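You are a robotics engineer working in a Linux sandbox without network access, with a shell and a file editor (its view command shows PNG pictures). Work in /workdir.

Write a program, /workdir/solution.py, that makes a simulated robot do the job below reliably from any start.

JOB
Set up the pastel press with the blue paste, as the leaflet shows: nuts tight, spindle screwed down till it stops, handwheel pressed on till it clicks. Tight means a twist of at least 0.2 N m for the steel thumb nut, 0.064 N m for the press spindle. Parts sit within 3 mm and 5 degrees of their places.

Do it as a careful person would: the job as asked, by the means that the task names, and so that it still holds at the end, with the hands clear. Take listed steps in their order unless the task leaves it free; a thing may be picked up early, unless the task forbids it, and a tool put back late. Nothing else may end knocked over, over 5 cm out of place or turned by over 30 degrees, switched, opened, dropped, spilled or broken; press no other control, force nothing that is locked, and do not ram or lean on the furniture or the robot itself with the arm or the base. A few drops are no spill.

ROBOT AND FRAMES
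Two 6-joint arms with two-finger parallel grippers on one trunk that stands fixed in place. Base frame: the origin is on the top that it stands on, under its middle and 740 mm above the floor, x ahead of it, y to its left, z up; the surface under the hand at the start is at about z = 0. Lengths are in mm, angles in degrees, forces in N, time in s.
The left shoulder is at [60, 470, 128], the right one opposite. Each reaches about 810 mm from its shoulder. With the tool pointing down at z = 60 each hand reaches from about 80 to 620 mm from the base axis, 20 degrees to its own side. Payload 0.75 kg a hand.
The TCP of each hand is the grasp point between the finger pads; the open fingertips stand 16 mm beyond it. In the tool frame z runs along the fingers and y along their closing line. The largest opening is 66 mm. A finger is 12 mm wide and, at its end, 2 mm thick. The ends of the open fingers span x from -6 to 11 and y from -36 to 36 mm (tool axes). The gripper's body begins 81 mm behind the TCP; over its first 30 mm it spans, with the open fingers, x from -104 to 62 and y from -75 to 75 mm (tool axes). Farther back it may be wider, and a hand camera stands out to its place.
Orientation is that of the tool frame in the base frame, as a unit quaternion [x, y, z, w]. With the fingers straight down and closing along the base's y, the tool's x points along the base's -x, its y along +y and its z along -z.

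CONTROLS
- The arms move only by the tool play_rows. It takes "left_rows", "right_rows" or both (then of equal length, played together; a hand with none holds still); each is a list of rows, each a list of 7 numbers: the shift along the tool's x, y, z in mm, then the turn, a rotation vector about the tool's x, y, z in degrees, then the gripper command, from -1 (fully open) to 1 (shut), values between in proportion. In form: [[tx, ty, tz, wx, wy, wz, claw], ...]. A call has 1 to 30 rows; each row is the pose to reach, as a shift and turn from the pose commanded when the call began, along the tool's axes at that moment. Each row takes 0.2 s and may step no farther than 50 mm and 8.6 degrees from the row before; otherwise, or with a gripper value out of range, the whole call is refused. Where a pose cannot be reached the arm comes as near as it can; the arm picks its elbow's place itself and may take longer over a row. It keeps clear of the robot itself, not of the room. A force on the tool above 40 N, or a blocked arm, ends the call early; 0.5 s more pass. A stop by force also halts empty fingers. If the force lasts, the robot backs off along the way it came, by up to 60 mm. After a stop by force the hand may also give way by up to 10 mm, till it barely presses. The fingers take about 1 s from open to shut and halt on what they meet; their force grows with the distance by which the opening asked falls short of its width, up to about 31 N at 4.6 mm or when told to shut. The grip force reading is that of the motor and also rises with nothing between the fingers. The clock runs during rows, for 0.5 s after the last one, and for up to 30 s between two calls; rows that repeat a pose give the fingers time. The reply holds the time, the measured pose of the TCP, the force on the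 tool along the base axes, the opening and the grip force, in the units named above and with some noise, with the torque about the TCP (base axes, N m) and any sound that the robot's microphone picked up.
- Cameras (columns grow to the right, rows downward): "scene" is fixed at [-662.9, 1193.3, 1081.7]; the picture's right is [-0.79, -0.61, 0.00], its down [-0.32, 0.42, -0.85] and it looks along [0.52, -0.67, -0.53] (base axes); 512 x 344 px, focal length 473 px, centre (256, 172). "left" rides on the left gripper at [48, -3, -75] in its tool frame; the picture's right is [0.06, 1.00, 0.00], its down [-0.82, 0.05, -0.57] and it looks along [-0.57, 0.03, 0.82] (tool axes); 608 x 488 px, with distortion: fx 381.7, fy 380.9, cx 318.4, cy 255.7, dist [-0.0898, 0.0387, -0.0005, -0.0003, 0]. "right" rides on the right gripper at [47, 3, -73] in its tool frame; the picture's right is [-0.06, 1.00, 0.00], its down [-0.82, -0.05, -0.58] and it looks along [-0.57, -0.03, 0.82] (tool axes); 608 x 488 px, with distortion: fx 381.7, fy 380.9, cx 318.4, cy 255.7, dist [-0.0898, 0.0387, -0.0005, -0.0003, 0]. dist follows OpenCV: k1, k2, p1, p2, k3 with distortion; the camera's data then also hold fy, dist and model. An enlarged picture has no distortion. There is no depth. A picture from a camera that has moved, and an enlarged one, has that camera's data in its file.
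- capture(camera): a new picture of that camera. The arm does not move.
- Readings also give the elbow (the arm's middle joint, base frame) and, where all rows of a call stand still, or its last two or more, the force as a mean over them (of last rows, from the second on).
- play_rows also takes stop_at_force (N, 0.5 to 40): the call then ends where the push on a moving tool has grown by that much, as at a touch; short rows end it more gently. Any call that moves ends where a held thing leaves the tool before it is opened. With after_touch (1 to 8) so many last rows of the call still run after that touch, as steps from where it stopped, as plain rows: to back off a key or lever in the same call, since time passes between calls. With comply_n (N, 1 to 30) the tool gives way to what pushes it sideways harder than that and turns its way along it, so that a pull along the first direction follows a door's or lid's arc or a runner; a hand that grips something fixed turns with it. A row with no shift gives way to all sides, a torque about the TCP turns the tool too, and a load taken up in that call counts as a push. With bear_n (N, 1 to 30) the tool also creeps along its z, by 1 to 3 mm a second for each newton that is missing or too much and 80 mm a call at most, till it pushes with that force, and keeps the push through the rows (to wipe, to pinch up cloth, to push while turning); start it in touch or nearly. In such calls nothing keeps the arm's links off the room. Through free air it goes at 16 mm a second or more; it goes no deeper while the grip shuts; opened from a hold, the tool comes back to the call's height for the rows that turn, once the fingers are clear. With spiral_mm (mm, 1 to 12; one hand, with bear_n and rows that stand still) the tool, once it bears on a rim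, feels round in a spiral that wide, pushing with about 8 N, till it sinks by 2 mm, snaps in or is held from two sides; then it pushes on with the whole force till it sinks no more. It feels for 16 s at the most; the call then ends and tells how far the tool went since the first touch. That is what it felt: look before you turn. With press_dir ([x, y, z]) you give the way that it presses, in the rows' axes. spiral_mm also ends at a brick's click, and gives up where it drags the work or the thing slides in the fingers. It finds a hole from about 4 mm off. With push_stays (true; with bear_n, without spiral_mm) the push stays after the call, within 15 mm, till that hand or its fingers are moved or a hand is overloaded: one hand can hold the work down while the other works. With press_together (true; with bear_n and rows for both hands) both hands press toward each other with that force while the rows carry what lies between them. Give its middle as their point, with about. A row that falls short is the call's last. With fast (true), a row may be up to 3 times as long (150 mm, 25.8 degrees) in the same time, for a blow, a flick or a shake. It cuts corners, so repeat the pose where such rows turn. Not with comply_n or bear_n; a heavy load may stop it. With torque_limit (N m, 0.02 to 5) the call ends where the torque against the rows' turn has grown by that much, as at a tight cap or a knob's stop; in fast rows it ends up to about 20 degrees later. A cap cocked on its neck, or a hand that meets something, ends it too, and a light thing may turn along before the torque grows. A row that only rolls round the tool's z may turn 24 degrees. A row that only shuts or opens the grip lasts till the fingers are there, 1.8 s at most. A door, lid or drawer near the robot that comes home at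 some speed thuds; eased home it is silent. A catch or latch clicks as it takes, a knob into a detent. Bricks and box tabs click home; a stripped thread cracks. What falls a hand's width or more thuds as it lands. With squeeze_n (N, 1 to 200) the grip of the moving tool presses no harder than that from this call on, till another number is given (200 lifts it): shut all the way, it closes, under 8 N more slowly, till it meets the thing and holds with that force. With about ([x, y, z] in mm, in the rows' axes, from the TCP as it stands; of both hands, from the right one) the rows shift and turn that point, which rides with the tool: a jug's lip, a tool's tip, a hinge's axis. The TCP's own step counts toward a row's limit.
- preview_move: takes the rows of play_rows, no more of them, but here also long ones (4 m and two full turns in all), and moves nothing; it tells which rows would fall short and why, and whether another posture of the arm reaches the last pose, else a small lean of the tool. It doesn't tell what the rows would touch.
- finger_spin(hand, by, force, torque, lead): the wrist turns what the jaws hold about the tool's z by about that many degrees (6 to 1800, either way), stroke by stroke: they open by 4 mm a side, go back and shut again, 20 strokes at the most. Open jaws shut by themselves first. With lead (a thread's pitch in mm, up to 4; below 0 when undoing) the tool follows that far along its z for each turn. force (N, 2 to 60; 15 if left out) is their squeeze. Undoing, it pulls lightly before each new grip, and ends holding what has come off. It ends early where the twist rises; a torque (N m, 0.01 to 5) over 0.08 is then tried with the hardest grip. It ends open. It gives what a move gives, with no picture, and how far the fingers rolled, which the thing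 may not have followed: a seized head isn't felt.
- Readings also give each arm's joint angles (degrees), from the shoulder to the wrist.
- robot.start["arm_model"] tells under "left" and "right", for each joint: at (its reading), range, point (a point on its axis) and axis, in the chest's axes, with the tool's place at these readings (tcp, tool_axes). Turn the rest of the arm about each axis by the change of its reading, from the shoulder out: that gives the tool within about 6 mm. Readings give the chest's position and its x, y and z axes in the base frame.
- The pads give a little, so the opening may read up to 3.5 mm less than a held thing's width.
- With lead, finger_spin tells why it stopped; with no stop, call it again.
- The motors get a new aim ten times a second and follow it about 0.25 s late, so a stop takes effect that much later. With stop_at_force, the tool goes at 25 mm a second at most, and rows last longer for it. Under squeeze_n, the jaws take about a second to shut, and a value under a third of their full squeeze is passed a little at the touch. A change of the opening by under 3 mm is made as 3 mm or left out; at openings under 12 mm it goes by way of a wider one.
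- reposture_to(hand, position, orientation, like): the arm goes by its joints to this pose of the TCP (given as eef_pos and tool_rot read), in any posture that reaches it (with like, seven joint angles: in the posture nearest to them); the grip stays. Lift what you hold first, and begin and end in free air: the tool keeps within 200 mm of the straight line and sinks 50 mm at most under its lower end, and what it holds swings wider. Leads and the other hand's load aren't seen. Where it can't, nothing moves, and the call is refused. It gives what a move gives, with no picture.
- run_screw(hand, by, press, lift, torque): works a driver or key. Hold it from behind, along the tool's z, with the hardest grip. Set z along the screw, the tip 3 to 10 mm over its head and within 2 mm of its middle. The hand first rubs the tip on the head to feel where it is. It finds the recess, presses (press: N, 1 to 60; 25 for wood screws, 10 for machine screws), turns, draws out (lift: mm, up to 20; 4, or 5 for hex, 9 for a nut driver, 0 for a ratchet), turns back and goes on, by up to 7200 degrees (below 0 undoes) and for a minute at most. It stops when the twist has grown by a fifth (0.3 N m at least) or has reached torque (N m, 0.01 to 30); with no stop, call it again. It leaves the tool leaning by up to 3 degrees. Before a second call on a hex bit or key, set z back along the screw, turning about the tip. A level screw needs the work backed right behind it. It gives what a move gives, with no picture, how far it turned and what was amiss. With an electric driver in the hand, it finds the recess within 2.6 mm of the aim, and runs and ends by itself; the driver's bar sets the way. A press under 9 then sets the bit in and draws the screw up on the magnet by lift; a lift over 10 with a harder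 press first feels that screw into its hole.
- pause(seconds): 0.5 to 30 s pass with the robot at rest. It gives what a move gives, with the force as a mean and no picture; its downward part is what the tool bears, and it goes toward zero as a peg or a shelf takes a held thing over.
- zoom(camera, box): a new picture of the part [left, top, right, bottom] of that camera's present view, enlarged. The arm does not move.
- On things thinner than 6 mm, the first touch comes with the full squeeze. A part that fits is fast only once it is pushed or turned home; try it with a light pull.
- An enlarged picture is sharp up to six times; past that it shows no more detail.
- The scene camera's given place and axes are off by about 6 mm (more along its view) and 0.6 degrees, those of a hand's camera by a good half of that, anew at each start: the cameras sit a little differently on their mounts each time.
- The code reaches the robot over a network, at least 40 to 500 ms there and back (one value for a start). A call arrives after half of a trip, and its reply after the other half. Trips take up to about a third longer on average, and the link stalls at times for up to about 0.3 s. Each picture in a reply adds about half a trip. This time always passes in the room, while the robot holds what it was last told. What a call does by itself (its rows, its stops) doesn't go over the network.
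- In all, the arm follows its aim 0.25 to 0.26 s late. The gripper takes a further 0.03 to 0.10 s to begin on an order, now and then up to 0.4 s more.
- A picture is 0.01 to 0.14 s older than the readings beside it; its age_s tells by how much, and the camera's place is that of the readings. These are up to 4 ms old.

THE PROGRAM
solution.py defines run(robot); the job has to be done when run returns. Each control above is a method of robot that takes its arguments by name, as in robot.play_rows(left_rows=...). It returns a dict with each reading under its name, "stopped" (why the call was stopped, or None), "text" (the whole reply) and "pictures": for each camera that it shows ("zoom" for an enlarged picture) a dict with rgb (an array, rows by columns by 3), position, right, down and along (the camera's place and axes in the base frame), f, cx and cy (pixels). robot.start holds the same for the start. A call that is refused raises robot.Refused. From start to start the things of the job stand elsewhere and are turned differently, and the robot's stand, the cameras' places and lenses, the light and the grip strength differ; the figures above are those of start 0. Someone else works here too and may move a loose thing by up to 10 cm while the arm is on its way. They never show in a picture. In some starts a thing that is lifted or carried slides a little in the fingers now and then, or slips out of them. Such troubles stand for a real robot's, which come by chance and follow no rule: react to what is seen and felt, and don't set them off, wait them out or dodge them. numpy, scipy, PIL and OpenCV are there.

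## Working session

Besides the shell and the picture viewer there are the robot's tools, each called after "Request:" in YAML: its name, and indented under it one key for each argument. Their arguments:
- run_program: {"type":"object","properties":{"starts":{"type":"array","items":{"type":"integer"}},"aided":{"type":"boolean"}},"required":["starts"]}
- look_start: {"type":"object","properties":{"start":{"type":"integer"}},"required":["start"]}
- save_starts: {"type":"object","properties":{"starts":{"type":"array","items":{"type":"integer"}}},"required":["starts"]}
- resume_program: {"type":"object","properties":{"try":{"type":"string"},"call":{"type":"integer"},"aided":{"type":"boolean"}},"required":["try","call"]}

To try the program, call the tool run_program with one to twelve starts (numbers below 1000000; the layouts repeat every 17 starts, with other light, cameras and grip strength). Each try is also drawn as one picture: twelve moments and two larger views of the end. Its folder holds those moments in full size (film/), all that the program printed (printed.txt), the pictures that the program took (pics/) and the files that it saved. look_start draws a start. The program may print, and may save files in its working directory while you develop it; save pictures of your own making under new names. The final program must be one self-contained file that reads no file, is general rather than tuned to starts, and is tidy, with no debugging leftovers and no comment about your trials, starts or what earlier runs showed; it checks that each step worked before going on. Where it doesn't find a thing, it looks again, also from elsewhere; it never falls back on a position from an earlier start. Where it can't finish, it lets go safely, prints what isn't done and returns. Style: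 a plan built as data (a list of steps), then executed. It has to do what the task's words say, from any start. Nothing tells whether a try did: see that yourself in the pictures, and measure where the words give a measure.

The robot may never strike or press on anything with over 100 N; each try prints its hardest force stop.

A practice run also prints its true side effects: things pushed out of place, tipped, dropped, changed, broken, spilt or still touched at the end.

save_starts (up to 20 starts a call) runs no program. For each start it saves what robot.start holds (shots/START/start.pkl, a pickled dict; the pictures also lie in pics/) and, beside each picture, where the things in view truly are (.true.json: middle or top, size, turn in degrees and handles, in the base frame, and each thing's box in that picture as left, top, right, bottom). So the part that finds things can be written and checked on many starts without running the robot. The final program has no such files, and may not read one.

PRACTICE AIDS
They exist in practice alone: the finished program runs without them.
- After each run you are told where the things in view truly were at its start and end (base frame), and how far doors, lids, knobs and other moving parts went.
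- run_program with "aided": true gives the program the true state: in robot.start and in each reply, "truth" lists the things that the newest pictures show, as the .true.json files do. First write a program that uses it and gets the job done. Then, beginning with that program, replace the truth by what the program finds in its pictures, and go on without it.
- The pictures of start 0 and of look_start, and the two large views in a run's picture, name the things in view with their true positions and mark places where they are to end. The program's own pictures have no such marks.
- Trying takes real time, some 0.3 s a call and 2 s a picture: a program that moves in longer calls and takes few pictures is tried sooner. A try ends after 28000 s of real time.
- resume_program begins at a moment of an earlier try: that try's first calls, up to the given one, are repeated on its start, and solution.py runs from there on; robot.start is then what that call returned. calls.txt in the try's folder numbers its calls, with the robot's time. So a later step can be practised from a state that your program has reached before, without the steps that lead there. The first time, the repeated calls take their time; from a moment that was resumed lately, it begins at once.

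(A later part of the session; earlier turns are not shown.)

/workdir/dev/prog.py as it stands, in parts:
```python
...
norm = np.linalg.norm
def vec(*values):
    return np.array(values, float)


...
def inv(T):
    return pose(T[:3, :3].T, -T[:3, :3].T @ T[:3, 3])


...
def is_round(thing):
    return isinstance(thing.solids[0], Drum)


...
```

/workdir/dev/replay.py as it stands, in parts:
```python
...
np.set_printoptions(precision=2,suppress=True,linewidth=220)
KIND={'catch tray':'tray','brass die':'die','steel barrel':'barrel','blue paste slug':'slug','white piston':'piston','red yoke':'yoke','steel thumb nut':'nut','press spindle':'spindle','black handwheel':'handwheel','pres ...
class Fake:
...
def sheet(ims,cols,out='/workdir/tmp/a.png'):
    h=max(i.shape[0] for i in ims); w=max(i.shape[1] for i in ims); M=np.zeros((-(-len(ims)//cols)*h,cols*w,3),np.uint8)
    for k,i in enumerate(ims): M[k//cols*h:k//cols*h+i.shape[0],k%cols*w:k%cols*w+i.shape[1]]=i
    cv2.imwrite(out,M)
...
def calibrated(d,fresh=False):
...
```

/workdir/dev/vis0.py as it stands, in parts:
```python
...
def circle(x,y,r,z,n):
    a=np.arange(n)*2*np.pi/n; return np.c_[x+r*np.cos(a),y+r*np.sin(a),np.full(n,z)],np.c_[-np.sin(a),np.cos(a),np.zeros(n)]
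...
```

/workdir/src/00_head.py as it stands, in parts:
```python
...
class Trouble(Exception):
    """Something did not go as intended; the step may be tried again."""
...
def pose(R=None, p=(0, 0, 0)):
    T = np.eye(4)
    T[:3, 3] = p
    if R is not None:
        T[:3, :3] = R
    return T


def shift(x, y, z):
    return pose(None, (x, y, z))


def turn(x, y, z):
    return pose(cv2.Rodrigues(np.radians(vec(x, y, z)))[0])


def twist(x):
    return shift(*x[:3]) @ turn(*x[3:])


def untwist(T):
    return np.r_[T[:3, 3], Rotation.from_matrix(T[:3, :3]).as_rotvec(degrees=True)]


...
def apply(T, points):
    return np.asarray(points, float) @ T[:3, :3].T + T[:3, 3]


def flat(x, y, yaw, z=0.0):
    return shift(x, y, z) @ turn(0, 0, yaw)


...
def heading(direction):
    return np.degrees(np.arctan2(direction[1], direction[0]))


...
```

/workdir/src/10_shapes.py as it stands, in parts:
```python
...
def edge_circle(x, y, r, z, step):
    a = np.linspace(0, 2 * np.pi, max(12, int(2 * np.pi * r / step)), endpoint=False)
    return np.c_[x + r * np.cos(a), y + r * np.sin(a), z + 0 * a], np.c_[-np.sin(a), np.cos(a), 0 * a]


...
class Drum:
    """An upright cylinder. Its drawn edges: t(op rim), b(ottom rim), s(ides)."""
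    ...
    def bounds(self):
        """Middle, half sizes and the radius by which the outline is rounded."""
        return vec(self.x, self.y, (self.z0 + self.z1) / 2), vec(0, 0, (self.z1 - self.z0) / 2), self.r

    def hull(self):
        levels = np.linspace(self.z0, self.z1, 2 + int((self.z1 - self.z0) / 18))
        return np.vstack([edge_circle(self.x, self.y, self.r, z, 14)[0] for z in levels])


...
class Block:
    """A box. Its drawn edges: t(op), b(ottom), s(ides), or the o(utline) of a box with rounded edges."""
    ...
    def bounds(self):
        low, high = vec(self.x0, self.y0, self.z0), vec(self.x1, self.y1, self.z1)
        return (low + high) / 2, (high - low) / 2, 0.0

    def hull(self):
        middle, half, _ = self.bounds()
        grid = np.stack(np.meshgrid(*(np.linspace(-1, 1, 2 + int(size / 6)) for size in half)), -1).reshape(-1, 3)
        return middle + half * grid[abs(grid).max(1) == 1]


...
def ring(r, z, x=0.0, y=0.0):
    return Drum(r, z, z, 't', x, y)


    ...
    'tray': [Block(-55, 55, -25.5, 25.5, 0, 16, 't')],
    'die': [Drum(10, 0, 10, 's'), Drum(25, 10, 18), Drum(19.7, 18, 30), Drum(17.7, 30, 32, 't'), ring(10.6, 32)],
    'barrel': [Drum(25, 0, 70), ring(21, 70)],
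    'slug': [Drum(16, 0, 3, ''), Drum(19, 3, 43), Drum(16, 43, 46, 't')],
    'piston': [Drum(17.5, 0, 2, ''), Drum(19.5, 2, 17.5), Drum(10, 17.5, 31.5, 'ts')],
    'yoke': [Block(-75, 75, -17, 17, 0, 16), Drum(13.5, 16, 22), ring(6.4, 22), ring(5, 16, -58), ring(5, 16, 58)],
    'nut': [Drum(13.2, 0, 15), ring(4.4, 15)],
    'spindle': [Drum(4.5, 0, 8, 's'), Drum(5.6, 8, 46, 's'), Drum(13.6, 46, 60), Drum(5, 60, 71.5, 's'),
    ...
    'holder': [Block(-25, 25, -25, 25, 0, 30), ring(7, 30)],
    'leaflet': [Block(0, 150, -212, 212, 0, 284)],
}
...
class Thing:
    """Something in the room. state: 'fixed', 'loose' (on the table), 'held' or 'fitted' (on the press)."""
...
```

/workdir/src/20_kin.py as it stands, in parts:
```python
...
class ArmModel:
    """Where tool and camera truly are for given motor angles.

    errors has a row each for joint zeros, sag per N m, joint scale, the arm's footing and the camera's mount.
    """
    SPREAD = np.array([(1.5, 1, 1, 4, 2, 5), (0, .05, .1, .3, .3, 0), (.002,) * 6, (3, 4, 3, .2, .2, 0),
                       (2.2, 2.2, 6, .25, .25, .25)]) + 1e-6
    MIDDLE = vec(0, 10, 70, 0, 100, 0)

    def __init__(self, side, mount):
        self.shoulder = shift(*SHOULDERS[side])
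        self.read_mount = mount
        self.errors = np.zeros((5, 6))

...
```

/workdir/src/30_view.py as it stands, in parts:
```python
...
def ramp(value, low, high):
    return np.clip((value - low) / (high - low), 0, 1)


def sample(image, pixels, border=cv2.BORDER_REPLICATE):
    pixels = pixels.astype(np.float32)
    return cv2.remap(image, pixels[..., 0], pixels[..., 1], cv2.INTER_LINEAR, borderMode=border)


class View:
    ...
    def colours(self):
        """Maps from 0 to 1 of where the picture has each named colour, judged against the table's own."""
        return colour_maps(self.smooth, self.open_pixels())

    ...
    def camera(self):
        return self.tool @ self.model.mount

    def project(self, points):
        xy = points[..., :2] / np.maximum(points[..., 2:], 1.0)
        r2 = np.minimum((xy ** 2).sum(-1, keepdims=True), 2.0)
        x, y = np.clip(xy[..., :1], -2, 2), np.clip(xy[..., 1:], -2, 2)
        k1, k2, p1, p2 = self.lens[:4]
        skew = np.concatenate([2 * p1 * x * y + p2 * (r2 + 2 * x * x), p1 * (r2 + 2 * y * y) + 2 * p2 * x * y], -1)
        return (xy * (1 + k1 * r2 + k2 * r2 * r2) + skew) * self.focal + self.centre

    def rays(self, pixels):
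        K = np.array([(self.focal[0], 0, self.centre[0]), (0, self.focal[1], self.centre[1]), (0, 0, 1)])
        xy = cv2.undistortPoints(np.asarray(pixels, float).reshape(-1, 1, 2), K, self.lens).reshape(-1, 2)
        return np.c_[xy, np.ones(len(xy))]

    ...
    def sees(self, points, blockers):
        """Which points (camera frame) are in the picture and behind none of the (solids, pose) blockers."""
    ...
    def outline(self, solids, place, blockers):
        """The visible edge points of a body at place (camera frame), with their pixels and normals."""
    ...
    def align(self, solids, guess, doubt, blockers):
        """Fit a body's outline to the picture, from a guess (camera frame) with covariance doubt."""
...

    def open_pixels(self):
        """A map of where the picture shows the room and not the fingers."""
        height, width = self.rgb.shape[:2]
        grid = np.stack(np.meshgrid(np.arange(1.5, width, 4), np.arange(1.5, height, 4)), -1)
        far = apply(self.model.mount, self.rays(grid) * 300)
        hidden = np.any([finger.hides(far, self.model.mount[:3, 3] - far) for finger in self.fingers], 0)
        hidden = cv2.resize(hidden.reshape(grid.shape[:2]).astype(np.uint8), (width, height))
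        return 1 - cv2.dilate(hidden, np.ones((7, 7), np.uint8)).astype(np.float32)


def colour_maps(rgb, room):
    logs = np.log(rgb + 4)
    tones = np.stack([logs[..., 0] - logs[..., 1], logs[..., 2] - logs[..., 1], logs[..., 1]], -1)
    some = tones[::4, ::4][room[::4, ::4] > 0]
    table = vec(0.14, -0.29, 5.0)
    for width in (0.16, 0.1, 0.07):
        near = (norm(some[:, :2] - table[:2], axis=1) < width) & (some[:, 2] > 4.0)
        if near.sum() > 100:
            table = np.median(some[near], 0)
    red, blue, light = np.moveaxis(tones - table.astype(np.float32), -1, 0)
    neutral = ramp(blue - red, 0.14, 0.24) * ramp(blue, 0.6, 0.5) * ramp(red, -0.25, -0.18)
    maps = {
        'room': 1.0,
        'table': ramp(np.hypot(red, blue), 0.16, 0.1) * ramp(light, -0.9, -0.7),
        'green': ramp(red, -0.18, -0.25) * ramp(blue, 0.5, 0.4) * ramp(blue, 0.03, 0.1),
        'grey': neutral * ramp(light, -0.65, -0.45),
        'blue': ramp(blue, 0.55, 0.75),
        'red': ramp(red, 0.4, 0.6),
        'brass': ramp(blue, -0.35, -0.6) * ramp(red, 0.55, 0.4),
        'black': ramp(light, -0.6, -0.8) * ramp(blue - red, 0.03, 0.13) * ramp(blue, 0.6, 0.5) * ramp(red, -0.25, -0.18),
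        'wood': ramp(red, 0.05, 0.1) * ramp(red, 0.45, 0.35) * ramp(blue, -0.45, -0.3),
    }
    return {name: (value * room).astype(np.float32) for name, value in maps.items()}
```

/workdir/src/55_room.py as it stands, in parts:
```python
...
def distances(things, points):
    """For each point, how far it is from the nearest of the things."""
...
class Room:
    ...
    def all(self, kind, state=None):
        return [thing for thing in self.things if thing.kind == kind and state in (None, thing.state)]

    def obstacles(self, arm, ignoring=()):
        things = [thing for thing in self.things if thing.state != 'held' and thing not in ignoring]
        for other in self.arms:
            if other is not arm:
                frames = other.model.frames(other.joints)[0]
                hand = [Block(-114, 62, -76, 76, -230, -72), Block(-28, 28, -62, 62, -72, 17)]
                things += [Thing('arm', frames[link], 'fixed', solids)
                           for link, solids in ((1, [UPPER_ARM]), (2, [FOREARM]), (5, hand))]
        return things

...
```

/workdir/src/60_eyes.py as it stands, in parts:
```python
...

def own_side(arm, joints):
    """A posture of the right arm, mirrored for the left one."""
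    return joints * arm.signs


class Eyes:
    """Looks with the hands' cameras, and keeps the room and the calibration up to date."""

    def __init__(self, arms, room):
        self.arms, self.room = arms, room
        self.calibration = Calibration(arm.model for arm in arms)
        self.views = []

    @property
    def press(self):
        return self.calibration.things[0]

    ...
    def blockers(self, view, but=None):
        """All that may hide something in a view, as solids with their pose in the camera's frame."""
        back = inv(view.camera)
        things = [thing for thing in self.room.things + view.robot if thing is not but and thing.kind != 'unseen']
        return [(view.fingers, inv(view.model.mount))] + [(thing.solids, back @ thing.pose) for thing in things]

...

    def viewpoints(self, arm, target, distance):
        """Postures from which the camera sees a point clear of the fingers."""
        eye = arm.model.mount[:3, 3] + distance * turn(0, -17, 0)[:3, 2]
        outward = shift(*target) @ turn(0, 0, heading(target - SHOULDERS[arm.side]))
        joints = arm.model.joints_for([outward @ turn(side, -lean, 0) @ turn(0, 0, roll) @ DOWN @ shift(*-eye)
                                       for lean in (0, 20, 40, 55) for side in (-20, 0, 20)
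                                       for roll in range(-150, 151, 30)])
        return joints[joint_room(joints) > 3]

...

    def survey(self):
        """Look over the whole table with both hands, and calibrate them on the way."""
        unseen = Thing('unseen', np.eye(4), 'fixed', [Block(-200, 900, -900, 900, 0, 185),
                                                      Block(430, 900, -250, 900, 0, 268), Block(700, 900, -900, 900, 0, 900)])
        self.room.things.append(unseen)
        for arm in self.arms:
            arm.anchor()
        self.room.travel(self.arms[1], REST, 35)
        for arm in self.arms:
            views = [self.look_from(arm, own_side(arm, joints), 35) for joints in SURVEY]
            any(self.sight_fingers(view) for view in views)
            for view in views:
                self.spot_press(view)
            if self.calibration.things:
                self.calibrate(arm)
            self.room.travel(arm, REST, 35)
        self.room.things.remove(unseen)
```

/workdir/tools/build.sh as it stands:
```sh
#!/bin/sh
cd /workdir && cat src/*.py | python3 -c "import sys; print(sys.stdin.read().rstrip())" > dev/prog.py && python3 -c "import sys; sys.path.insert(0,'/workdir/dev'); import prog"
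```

View /workdir/tmp/a.png

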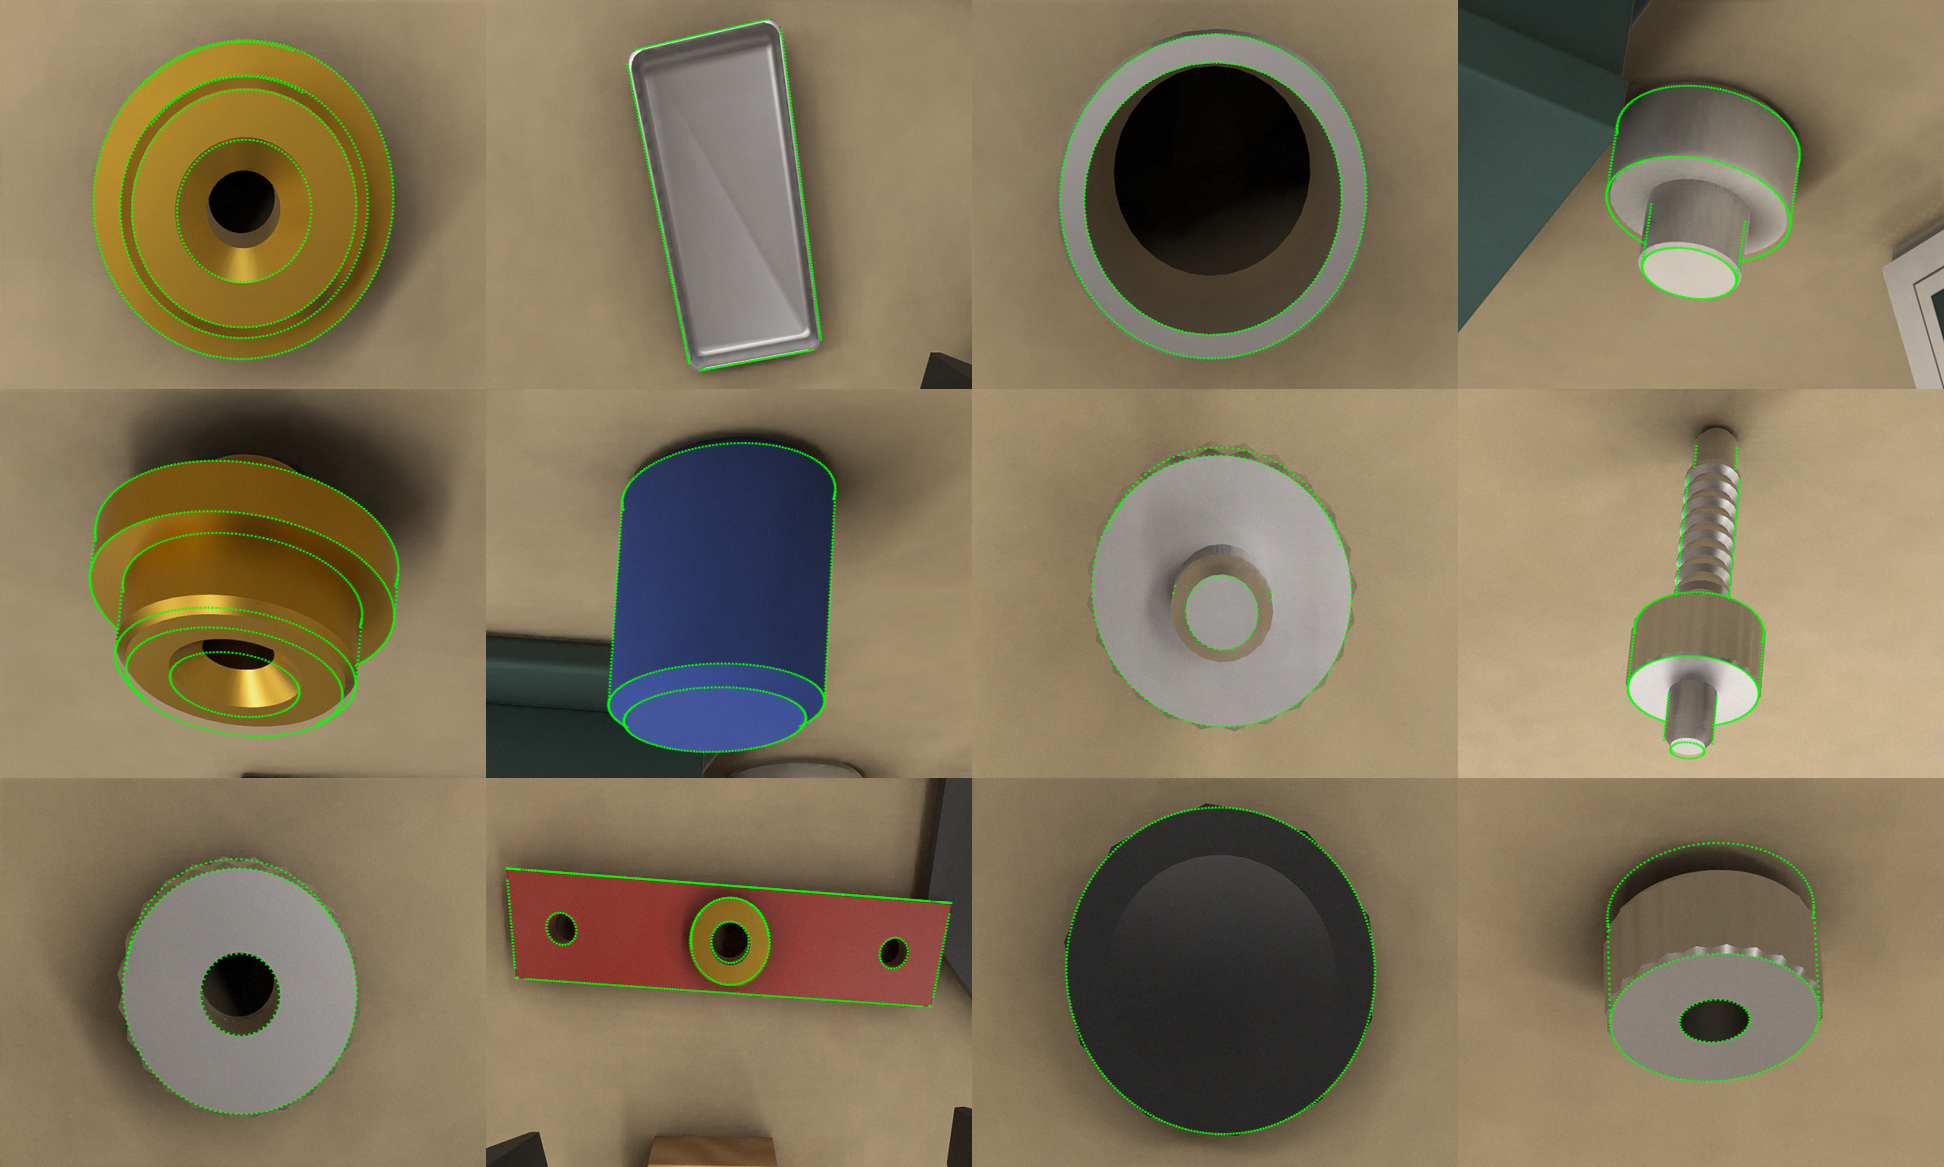

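```bash
cd /workdir && python3 - <<'EOF'
s=open('src/10_shapes.py').read()
s=s.replace("'die': [Drum(10, 0, 10, 's'), Drum(25, 10, 18), Drum(19.7, 18, 30)","'die': [Drum(10, 0, 12, 's'), Drum(25, 12, 20), Drum(19.7, 20, 30)")
s=s.replace("'barrel': [Drum(25, 0, 70), ring(21, 70)]","'barrel': [Drum(24.6, 0, 70), ring(20.6, 70)]")
s=s.replace("Drum(17.5, 0, 2, ''), Drum(19.5, 2, 17.5), Drum(10, 17.5, 31.5, 'ts')","Drum(17.5, 0, 2, ''), Drum(19.5, 2, 18), Drum(10.5, 18, 31.5, 'ts')")
s=s.replace("'nut': [Drum(13.2, 0, 15), ring(4.4, 15)]","'nut': [Drum(8, 0, 3, ''), Drum(13.6, 3, 14, 'bs'), Drum(13, 14, 15, 't'), ring(4.3, 15)]")
s=s.replace("'leaflet': [Block(0, 150, -212, 212, 0, 284)]","'leaflet': [Block(0, 282, -210, 210, -120, 0, 't')]")
s+='''# The face by which each thing is found from above: a rectangle of half sizes x, y, grown by a radius.
Face = namedtuple('Face', 'colour height x y radius hole')
FACES = {
    'leaflet': Face('grey', 0, 10, 210, 0, 0),
    'holder': Face('wood', 30, 25, 25, 0, 0),
    'tray': Face('plain', 8, 53, 24, 0, 0),
    'die': Face('brass', 20, 0, 0, 25, 0),
    'barrel': Face('grey', 70, 0, 0, 24.6, 20.6),
    'slug': Face('blue', 35, 0, 0, 19, 0),
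    'piston': Face('grey', 19, 0, 0, 19.5, 0),
    'yoke': Face('red', 16, 75, 17, 0, 0),
    'nut': Face('grey', 15, 0, 0, 13, 4.3),
    'spindle': Face('grey', 60, 0, 0, 13.5, 0),
    'handwheel': Face('black', 14, 0, 0, 28.6, 0),
}


def standing(kind, x, y, yaw):
    """A thing that stands on the table the right way up."""
    return Thing(kind, flat(x, y, yaw) @ (shift(-10, 0, 0) @ turn(0, -70, 0) if kind == 'leaflet' else np.eye(4)))


'''
open('src/10_shapes.py','w').write(s)

s=open('src/20_kin.py').read()
s=s.replace("(3, 4, 3, .2, .2, 0)","(3, 4, 2, .35, .35, 0)")
open('src/20_kin.py','w').write(s)

s=open('src/30_view.py').read()
a=s.index("    neutral = ramp(blue - red"); b=s.index("    return {name: (value * room)")
s=s[:a]+'''    colourless = ramp(blue, 0.6, 0.5) * ramp(red, -0.25, -0.18)
    plain = colourless * ramp(blue - red, 0.14, 0.24)
    maps = {
        'room': 1.0,
        'table': ramp(np.hypot(red, blue), 0.16, 0.1) * ramp(light, -0.9, -0.7),
        'green': ramp(red, -0.18, -0.25) * ramp(blue, 0.5, 0.4) * ramp(blue, 0.03, 0.1),
        'plain': plain,
        'grey': plain * ramp(light, -0.65, -0.45),
        'black': colourless * ramp(blue - red, 0.03, 0.13) * ramp(light, -0.25, -0.7),
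        'blue': ramp(blue, 0.55, 0.75),
        'red': ramp(red, 0.35, 0.5),
        'brass': ramp(blue, -0.35, -0.6) * ramp(red, 0.55, 0.4),
        'wood': ramp(red, 0.04, 0.08) * ramp(red, 0.45, 0.35) * ramp(blue, -0.45, -0.3),
    }
'''+s[b:]
s=s.replace('''    def rays(self, pixels):
        K = np.array([(self.focal[0], 0, self.centre[0]), (0, self.focal[1], self.centre[1]), (0, 0, 1)])
        xy = cv2.undistortPoints(np.asarray(pixels, float).reshape(-1, 1, 2), K, self.lens).reshape(-1, 2)
''','''    def rays(self, pixels):
        K = np.array([(self.focal[0], 0, self.centre[0]), (0, self.focal[1], self.centre[1]), (0, 0, 1)])
        xy = cv2.undistortPoints(np.array(pixels, float).reshape(-1, 1, 2), K, self.lens).reshape(-1, 2)
''')
s=s.replace('''    def open_pixels(self):''','''    def from_above(self, colour, xs, ys, height):
        """A colour map laid on a level grid, and the weight that the view has at each of its cells."""
        coarse = np.meshgrid(xs.reshape(-1, 4).mean(1), ys.reshape(-1, 4).mean(1), height, indexing='ij')
        points = apply(inv(self.camera), np.concatenate(coarse, -1))
        nearness = np.clip(points[..., 2:], 0, 1) * (300 / norm(points, axis=-1, keepdims=True)) ** 3
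        fine = cv2.resize(np.dstack([self.project(points), nearness]).astype(np.float32), (len(ys), len(xs)))
        return [fine[..., 2] * sample(self.colours[name], fine, cv2.BORDER_CONSTANT) for name in (colour, 'room')]

    def open_pixels(self):''')
open('src/30_view.py','w').write(s)

s=open('src/60_eyes.py').read()
s=s.replace('''class Eyes:''','''def face_filter(face, yaw):
    """A filter that answers 1 where a face is all of its colour and what lies round it is not."""
    reach = np.ceil((np.hypot(face.x, face.y) + face.radius + 12) / CELL)
    x, y = np.mgrid[-reach:reach + 1, -reach:reach + 1] * CELL
    local = abs(np.dstack([x, y]) @ turn(0, 0, yaw)[:2, :2]) - (face.x, face.y)
    outside = norm(np.maximum(local, 0), axis=-1) + np.minimum(local.max(-1), 0) - face.radius
    outside = np.maximum(outside, face.hole - np.hypot(x, y))
    within, around = outside <= 0, (outside > 1.5) & (outside < 10)
    return (within / within.sum() - around / around.sum()).astype(np.float32)


def likely_places(face, shares, xs, ys, count):
    """The best few (x, y, yaw, answer) for a face on a map of its colour."""
    yaws = [0] if face.radius else range(-40, 41, 2) if face.y > 200 else range(0, 180, 6)
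    answers = np.array([cv2.filter2D(shares, -1, face_filter(face, yaw), borderType=cv2.BORDER_CONSTANT)
                        for yaw in yaws])
    best = answers.max(0)
    for _ in range(count):
        i, j = np.unravel_index(best.argmax(), best.shape)
        if best[i, j] > 0.12:
            yield xs[i], ys[j], yaws[answers[:, i, j].argmax()], best[i, j]
        cv2.circle(best, (int(j), int(i)), int((20 + 0.3 * max(face.x, face.y)) / CELL), 0, -1)


class Eyes:''')
s=s.replace('''def own_side''','''TABLE, CELL = ((-130, 720), (-680, 740)), 2.5


def own_side''').replace("-4))]\n\n\nTABLE","-4))]\nTABLE")
s=s.replace('''    def viewpoints(self''','''    def judge(self, thing, views, doubt):
        """How well a supposed thing fits the views that show it best; it is moved to where they put it."""
        def shown(view):
            place = inv(view.camera) @ thing.pose
            if not view.sees(apply(place, thing.solids[0].bounds()[:1]), []).all():
                return 0
            return len(view.outline(thing.solids, place, self.blockers(view, thing))[0])
        nearest = sorted(views, key=lambda view: norm(view.camera[:3, 3] - thing.at))[:16]
        scores, moves = [], []
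        for view in sorted(nearest, key=shown)[-4:]:
            guess = inv(view.camera) @ thing.pose
            fit = view.align(thing.solids, guess, np.diag(np.square(doubt)), self.blockers(view, thing))
            if fit.count >= 20:
                scores.append(fit.score)
                moves.append(untwist(inv(guess) @ fit.pose))
        if not scores:
            return 0.0
        move = np.median(moves, 0)
        thing.pose = thing.pose @ twist(move * (np.array(doubt) > 0.5))
        return np.mean(scores * ramp(norm((moves - move)[:, :2] / doubt[:2], axis=1), 2.5, 0.7))

    def find(self, kinds, views, window=TABLE):
        """Look through the views for things of these kinds; those that are found are added to the room."""
        xs, ys = (low + CELL * np.arange(4 * int((high - low) / CELL / 4)) for low, high in window)
        sums = {kind: np.zeros((2, len(xs), len(ys)), np.float32) for kind in kinds}
        for view in views:
            for kind in sums:
                sums[kind] += view.from_above(FACES[kind].colour, xs, ys, FACES[kind].height)
        rated = []
        for kind, (coloured, weight) in sums.items():
            doubt = (3, 25, 4, 1, 1, 1) if kind == 'leaflet' else (2.5, 2.5, 0.4, 0.1, 0.1, 3 * (FACES[kind].x > 0))
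            places = [(standing(kind, x, y, yaw), answer)
                      for x, y, yaw, answer in likely_places(FACES[kind], coloured / (weight + 0.02), xs, ys, 20)]
            places = [(thing, answer) for thing, answer in places if self.room.has_space_for(thing)]
            rated += [(self.judge(thing, views, doubt), answer, thing)
                      for thing, answer in places[:3 + kinds.count(kind)] if answer > 0.45 * places[0][1]]
        wanted, found = list(kinds), []
        self.rated = rated
        for score, answer, thing in sorted(rated, key=lambda entry: -entry[0] - 0.5 * entry[1]):
            if thing.kind in wanted and score > 0.5 and self.room.has_space_for(thing):
                wanted.remove(thing.kind)
                found.append(thing)
                self.room.things.append(thing)
        return found

    def viewpoints(self''')
open('src/60_eyes.py','w').write(s)

s=open('src/55_room.py').read()
s=s.replace('''    def obstacles(self''','''    def gap_round(self, thing, ignoring=()):
        """How far a thing stands from all others."""
        others = [other for other in self.things if other.state != 'held' and other not in (thing, *ignoring)]
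        return distances(others, apply(thing.pose, np.vstack([solid.hull() for solid in thing.solids]))).min()

    def has_space_for(self, thing):
        return self.gap_round(thing) > -2.5

    def obstacles(self''')
open('src/55_room.py','w').write(s)
s=open('src/10_shapes.py').read()
s=s.replace('''        levels = np.linspace(self.z0, self.z1, 2 + int((self.z1 - self.z0) / 18))
        return np.vstack([edge_circle(self.x, self.y, self.r, z, 14)[0] for z in levels])''','''        levels = np.linspace(self.z0, self.z1, 2 + int((self.z1 - self.z0) / 7))
        rims = [edge_circle(self.x, self.y, self.r, z, 10)[0] for z in levels]
        return np.vstack(rims + [(self.x, self.y, z) for z in levels])''')
open('src/10_shapes.py','w').write(s)
EOF
tools/build.sh
cat > tmp/t4.py <<'EOF'
import sys; sys.path.insert(0,'dev')
from replay import *
PARTS=['holder','tray','die','barrel','slug','piston','yoke','nut','nut','spindle','handwheel']
for d in sys.argv[1:]:
    arms,room,eyes,truth=calibrated(d); print(d,eyes.press.at)
    for kinds in (['leaflet'],PARTS):
        t=time.time(); found=eyes.find(kinds,eyes.views); t=time.time()-t
        out=[]
        for sc,an,th in eyes.rated:
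            at=apply(th.pose,(282,0,0))[:2] if th.kind=='leaflet' else th.at[:2]
            e=min([norm(at-vec(*k[1:3])) for k in truth if k[0]==th.kind] or [-1])
            if th in found or sc>0.42 or 0<=e<8: out.append('%s%s s%.2f a%.2f e%.0f'%('' if th in found else '(x)',th.kind[:4],sc,an,e)+(str((th.at-eyes.press.at)[:2].round()) if th.kind=='holder' else ''))
        print('  %.1fs %d/%d'%(t,len(found),len(kinds)),' | '.join(out))
EOF
python3 tmp/t4.py runs/015_start{0,1,2,3} > tmp/o1.txt 2>&1 & python3 tmp/t4.py runs/015_start{6,7,14,16} > tmp/o2.txt; wait; cat tmp/o1.txt tmp/o2.txt
```

```text
runs/015_start0 [261.94 -99.01   0.  ]
  3.6s 1/1 (x)leaf s0.45 a0.44 e502 | leaf s0.68 a0.41 e10
  9.6s 11/11 hold s0.88 a0.61 e-1[ -25. -221.] | tray s0.82 a0.80 e1 | die s0.79 a0.82 e2 | barr s0.77 a0.85 e2 | slug s0.64 a0.79 e2 | pist s0.97 a0.74 e3 | yoke s0.73 a0.64 e3 | nut s0.77 a0.78 e2 | nut s0.81 a0.72 e3 | spin s0.94 a0.88 e2 | hand s0.76 a0.74 e3
runs/015_start1 [306.45 -51.2    0.  ]
  3.2s 1/1 leaf s0.77 a0.42 e1
  9.2s 11/11 hold s0.91 a0.66 e-1[ -26. -220.] | tray s0.77 a0.88 e3 | die s0.71 a0.85 e3 | barr s0.69 a0.82 e3 | slug s0.63 a0.75 e3 | pist s0.81 a0.77 e3 | yoke s0.72 a0.65 e4 | nut s0.77 a0.79 e4 | nut s0.80 a0.75 e4 | spin s0.89 a0.74 e3 | hand s0.62 a0.90 e6
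runs/015_start2 [ 359.7  -100.73    0.  ]
  2.9s 1/1 leaf s0.94 a0.42 e6
  10.0s 11/11 hold s0.84 a0.66 e-1[ -25. -221.] | tray s0.75 a0.87 e1 | die s0.73 a0.86 e0 | barr s0.75 a0.93 e0 | slug s0.78 a0.71 e1 | pist s0.85 a0.83 e1 | yoke s0.66 a0.68 e0 | nut s0.72 a0.83 e1 | nut s0.73 a0.75 e1 | spin s0.85 a0.81 e2 | hand s0.75 a0.75 e1
runs/015_start3 [305.68 -49.81   0.  ]
  3.3s 1/1 leaf s0.78 a0.46 e3 | (x)leaf s0.42 a0.40 e217
  9.9s 11/11 hold s0.91 a0.63 e-1[ -26. -221.] | tray s0.80 a0.85 e4 | die s0.80 a0.79 e4 | barr s0.79 a0.89 e4 | slug s0.77 a0.71 e4 | pist s0.88 a0.82 e4 | yoke s0.78 a0.63 e4 | nut s0.72 a0.77 e4 | nut s0.79 a0.76 e5 | spin s0.85 a0.85 e5 | hand s0.71 a0.79 e4
runs/015_start6 [361.16 103.39   0.  ]
  3.3s 1/1 leaf s0.60 a0.30 e6
  9.3s 11/11 hold s0.84 a0.59 e-1[ -24. -221.] | tray s0.88 a0.84 e3 | die s0.73 a0.78 e4 | barr s0.81 a0.79 e5 | slug s0.79 a0.72 e2 | pist s0.84 a0.80 e3 | yoke s0.79 a0.75 e5 | nut s0.72 a0.90 e3 | nut s0.73 a0.87 e3 | spin s0.81 a0.77 e3 | hand s0.74 a0.83 e4
runs/015_start7 [ 256.63 -151.12    0.  ]
  2.5s 1/1 leaf s0.91 a0.44 e493 | (x)leaf s0.59 a0.43 e430
  8.6s 11/11 hold s0.81 a0.63 e-1[ -25. -221.] | tray s0.93 a0.79 e4 | (x)tray s0.47 a0.58 e789 | die s0.75 a0.84 e3 | barr s0.75 a0.81 e3 | slug s0.70 a0.79 e3 | pist s0.90 a0.75 e3 | yoke s0.65 a0.61 e4 | nut s0.72 a0.86 e3 | nut s0.77 a0.84 e4 | spin s0.88 a0.72 e4 | hand s0.73 a0.84 e5
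runs/015_start14 [ 358.95 -102.3     0.  ]
  3.1s 1/1 leaf s0.91 a0.38 e4 | (x)leaf s0.51 a0.35 e189 | (x)leaf s0.62 a0.31 e61
  9.6s 11/11 hold s0.93 a0.49 e-1[ -26. -221.] | tray s0.73 a0.83 e3 | die s0.86 a0.68 e1 | barr s0.85 a0.70 e2 | slug s0.81 a0.73 e2 | pist s0.86 a0.76 e2 | yoke s0.71 a0.68 e3 | nut s0.78 a0.71 e3 | nut s0.77 a0.70 e3 | (x)nut s0.43 a0.42 e540 | spin s0.93 a0.82 e2 | hand s0.71 a0.86 e3
runs/015_start16 [310.12 -46.44   0.  ]
  6.3s 1/1 leaf s0.77 a0.41 e9 | (x)leaf s0.52 a0.34 e100 | (x)leaf s0.56 a0.34 e65
  9.3s 11/11 hold s0.88 a0.57 e-1[ -22. -221.] | tray s0.67 a0.77 e3 | die s0.78 a0.85 e5 | barr s0.79 a0.76 e5 | slug s0.71 a0.72 e5 | pist s0.89 a0.72 e6 | yoke s0.82 a0.67 e2 | nut s0.72 a0.79 e5 | nut s0.74 a0.76 e4 | spin s0.84 a0.78 e5 | hand s0.69 a0.63 e4
```

```bash
cd /workdir && python3 - <<'EOF'
s=open('src/10_shapes.py').read()
s=s.replace("'leaflet': Face('grey', 0, 10, 210, 0, 0)","'leaflet': Face('table', 0, 40, 210, 0, 0)").replace("shift(-10, 0, 0) @ turn(0, -70, 0)","shift(-40, 0, 0) @ turn(0, -70, 0)")
open('src/10_shapes.py','w').write(s)
s=open('src/60_eyes.py').read()
s=s.replace('''    yaws = [0] if face.radius else range(-40, 41, 2) if face.y > 200 else range(0, 180, 6)
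''','''    yaws = [0] if face.radius else range(0, 90 if face.x == face.y else 180, 6)
    if face.colour == 'table':
        yaws, shares = range(-40, 41, 2), ramp(shares, 0.15, 0.02)
''')
open('src/60_eyes.py','w').write(s)
EOF
tools/build.sh; export OMP_NUM_THREADS=1 OPENBLAS_NUM_THREADS=1; python3 -m cProfile -s tottime tmp/t4.py runs/015_start7 | cut -c1-150 | head -28; sed -i "s/for kinds in (\['leaflet'\],PARTS)/for kinds in (['leaflet'],PARTS)[:int(os.environ.get('N',2))]/" tmp/t4.py; N=1 python3 tmp/t4.py runs/015_start{0,1,2,3,6,14,16}
```

```text
runs/015_start7 [ 256.63 -151.12    0.  ]
  3.1s 1/1 leaf s0.78 a0.56 e1
  8.0s 11/11 hold s0.81 a0.63 e-1[ -25. -221.] | tray s0.93 a0.79 e4 | die s0.75 a0.84 e3 | barr s0.75 a0.81 e3 | slug s0.70 a0.79 e3 | pist s0.90 a0.
         3043948 function calls (3029250 primitive calls) in 12.447 seconds

   Ordered by: internal time

   ncalls  tottime  percall  cumtime  percall filename:lineno(function)
      123    1.357    0.011    1.357    0.011 {filter2D}
   117383    1.029    0.000    1.029    0.000 {method 'reduce' of 'numpy.ufunc' objects}
     2214    0.993    0.000    0.993    0.000 {remap}
       60    0.684    0.011    1.622    0.027 prog.py:576(colour_maps)
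     1560    0.470    0.000    0.630    0.000 prog.py:417(ramp)
       33    0.393    0.012    0.393    0.012 {imread}
    19023    0.383    0.000    0.668    0.000 prog.py:129(hides)
    10528    0.382    0.000    0.787    0.000 prog.py:100(crosses)
    13291    0.360    0.000    0.360    0.000 {method 'astype' of 'numpy.ndarray' objects}
    27822    0.347    0.000    0.473    0.000 _index_tricks_impl.py:344(__getitem__)
     3374    0.289    0.000    0.430    0.000 prog.py:460(project)
      330    0.263    0.001    4.549    0.014 prog.py:558(from_above)
     5228    0.227    0.000    0.336    0.000 prog.py:291(link_frames)
      124    0.201    0.002    0.201    0.002 {GaussianBlur}
     9086    0.193    0.000    0.193    0.000 _methods.py:98(_clip)
       64    0.189    0.003    0.189    0.003 {cvtColor}
     2554    0.184    0.000    0.384    0.000 prog.py:342(gravity_torques)
    14653    0.176    0.000    0.181    0.000 prog.py:58(apply)
     1356    0.174    0.000    1.896    0.001 prog.py:479(sees)
      204    0.165    0.001    0.210    0.001 prog.py:824(distances)
runs/015_start0 [261.94 -99.01   0.  ]
  2.5s 1/1 leaf s0.74 a0.54 e12
runs/015_start1 [306.45 -51.2    0.  ]
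  2.5s 1/1 leaf s0.76 a0.56 e0 | (x)leaf s0.61 a0.37 e71 | (x)leaf s0.81 a0.37 e84
runs/015_start2 [ 359.7  -100.73    0.  ]
  2.7s 1/1 leaf s0.78 a0.56 e9 | (x)leaf s0.72 a0.37 e95
runs/015_start3 [305.68 -49.81   0.  ]
  2.4s 1/1 leaf s0.73 a0.56 e1 | (x)leaf s0.67 a0.37 e78
runs/015_start6 [361.16 103.39   0.  ]
  2.5s 1/1 leaf s0.61 a0.43 e6 | (x)leaf s0.53 a0.37 e162
runs/015_start14 [ 358.95 -102.3     0.  ]
  2.3s 1/1 leaf s0.91 a0.51 e4 | (x)leaf s0.53 a0.38 e153 | (x)leaf s0.53 a0.37 e69
runs/015_start16 [310.12 -46.44   0.  ]
  2.5s 0/1 (x)leaf s0.49 a0.50 e11
```

```bash
cd /workdir && python3 - <<'EOF'
s=open('src/60_eyes.py').read()
a=s.index("    def judge(self"); b=s.index("    def viewpoints(self")
s=s[:a]+'''    def judge(self, thing, views):
        """How well a supposed thing fits the views that show it best; it is moved to where they put it."""
        def shown(view):
            place = inv(view.camera) @ thing.pose
            if not view.sees(apply(place, thing.solids[0].bounds()[:1]), []).all():
                return 0
            return len(view.outline(thing.solids, place, self.blockers(view, thing))[0])
        nearest = sorted(views, key=lambda view: norm(view.camera[:3, 3] - thing.at))[:16]
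        doubt = vec(2.5, 2.5, 0.4, 0.1, 0.1, 0 if is_round(thing) else 3)
        scores, moves = [], []
        for view in sorted(nearest, key=shown)[-4:]:
            guess = inv(view.camera) @ thing.pose
            fit = view.align(thing.solids, guess, np.diag(doubt ** 2), self.blockers(view, thing))
            if fit.count >= 20:
                scores.append(fit.score)
                moves.append(untwist(inv(guess) @ fit.pose))
        if not scores:
            return 0.0
        move = np.median(moves, 0)
        thing.pose = thing.pose @ twist(move * (doubt > 0.5))
        return np.mean(scores * ramp(norm((moves - move)[:, :2], axis=1), 6, 2))

    def find(self, kinds, views, window=TABLE):
        """Look through the views for things of these kinds; those that are found are added to the room."""
        rated = []
        for kind, places in likely_places(kinds, views, window).items():
            places = [(thing, answer) for thing, answer in places if self.room.has_space_for(thing)]
            rated += [(self.judge(thing, views), answer, thing)
                      for thing, answer in places[:3 + kinds.count(kind)] if answer > 0.5 * places[0][1]]
        wanted, found = list(kinds), []
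        self.rated = rated
        for score, answer, thing in sorted(rated, key=lambda entry: -entry[0] - entry[1]):
            if thing.kind in wanted and score > 0.52 and self.room.has_space_for(thing):
                wanted.remove(thing.kind)
                found.append(thing)
                self.room.things.append(thing)
        return found

'''+s[b:]
a=s.index("def likely_places"); b=s.index("class Eyes:")
s=s[:a]+'''def likely_places(kinds, views, window):
    """For each kind, the places on the table whose colours suit it, best first, each with the filter's answer."""
    xs, ys = (low + CELL * np.arange(4 * int((high - low) / CELL / 4)) for low, high in window)
    sums = {kind: np.zeros((2, len(xs), len(ys)), np.float32) for kind in kinds}
    for view in views:
        for kind in sums:
            sums[kind] += view.from_above(FACES[kind].colour, xs, ys, FACES[kind].height)
    places = {kind: [] for kind in sums}
    for kind, (coloured, weight) in sums.items():
        face, shares = FACES[kind], coloured / (weight + 0.02)
        yaws = [0] if face.radius else range(0, 90 if face.x == face.y else 180, 6)
        if face.colour == 'table':
            yaws, shares = np.arange(-30, 31, 1.5), ramp(shares, 0.15, 0.02)
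        answers = np.array([cv2.filter2D(shares, -1, face_filter(face, yaw), borderType=cv2.BORDER_REPLICATE)
                            for yaw in yaws])
        best = answers.max(0)
        while len(places[kind]) < 20 and best.max() > 0.25:
            i, j = np.unravel_index(best.argmax(), best.shape)
            places[kind].append((standing(kind, xs[i], ys[j], yaws[answers[:, i, j].argmax()]), best[i, j]))
            cv2.circle(best, (int(j), int(i)), int((20 + 0.3 * max(face.x, face.y)) / CELL), 0, -1)
    return places


'''+s[b:]
s=s.replace('''        self.room.things.remove(unseen)
''','''        if {s.model for s in self.calibration.sightings if s.thing} != {arm.model for arm in self.arms}:
            raise Trouble('the press was not seen')
        self.room.things.remove(unseen)
        self.room.things += [leaflet for leaflet, _ in likely_places(['leaflet'], self.views, TABLE)['leaflet'][:1]]
        self.room.things.append(Thing('wall', self.press.pose, 'fixed', [Block(425, 900, -900, 900, 0, 900)]))
        self.find(kinds, self.views)
''').replace("def survey(self):","def survey(self, kinds):")
open('src/60_eyes.py','w').write(s)
s=open('src/10_shapes.py').read()
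s=s.replace("[Block(0, 282, -210, 210, -120, 0, 't')]","[Block(0, 285, -213, 213, -120, 0)]")
open('src/10_shapes.py','w').write(s)
EOF
tools/build.sh; cat > tmp/t5.py <<'EOF'
import sys; sys.path.insert(0,'dev')
from replay import *
for d in sys.argv[1:]:
    arms,room,eyes,truth=calibrated(d); L=likely_places(['leaflet'],eyes.views,TABLE)['leaflet']
    t=[t for t in truth if t[0]=='leaflet'][0]
    print(d,[round(float(a),2) for _,a in L[:3]],apply(L[0][0].pose,(282,0,0))[:2]-t[1:3],heading(L[0][0].pose[:,0])-90-t[3])
EOF
python3 tmp/t5.py runs/015_start{0,1,2,3} & python3 tmp/t5.py runs/015_start{6,7,14,16}; wait
```

```text
runs/015_start0 [0.54, 0.39, 0.38] [7.14 1.6 ] 0.0
runs/015_start1 [0.57, 0.37, 0.37] [ 2.93 -2.48] 0.5
runs/015_start2 [0.56, 0.38, 0.37] [4.28 3.43] 0.5
runs/015_start3 [0.56, 0.48, 0.37] [-0.13  0.55] 0.0
runs/015_start6 [0.44, 0.36, 0.35] [ 1.37 27.45] 2.0
runs/015_start7 [0.56, 0.45, 0.43] [1.28 4.93] 0.5
runs/015_start14 [0.53, 0.39, 0.39] [5.43 6.98] 0.5
runs/015_start16 [0.5, 0.4, 0.32] [-0.07 34.98] 1.5
```

```bash
cd /workdir && rm -f tmp/a.png; python3 - <<'EOF'
import sys; sys.path.insert(0,'dev')
from replay import *
ims=[]
for d in ('runs/015_start6','runs/015_start16','runs/015_start0'):
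    arms,room,eyes,truth=calibrated(d)
    xs, ys = (low + CELL * np.arange(4 * int((high - low) / CELL / 4)) for low, high in TABLE)
    c,w=sum(np.array(v.from_above('table',xs,ys,0)) for v in eyes.views)
    sh=c/(w+.02); im=np.dstack([sh,ramp(sh,.02,.15),sh])*255; im=im.astype(np.uint8).copy()
    t=[t for t in truth if t[0]=='leaflet'][0]
    P=apply(flat(t[1],t[2],t[3]+90),[(-96,-210,0),(-96,210,0),(96,210,0),(96,-210,0)])
    cv2.polylines(im,[np.int32((P[:,1::-1]-(ys[0],xs[0]))/CELL)],True,(0,0,255))
    ims.append(im[::-1,::-1])
sheet(ims,3)
EOF
```

```text
(no output)
```

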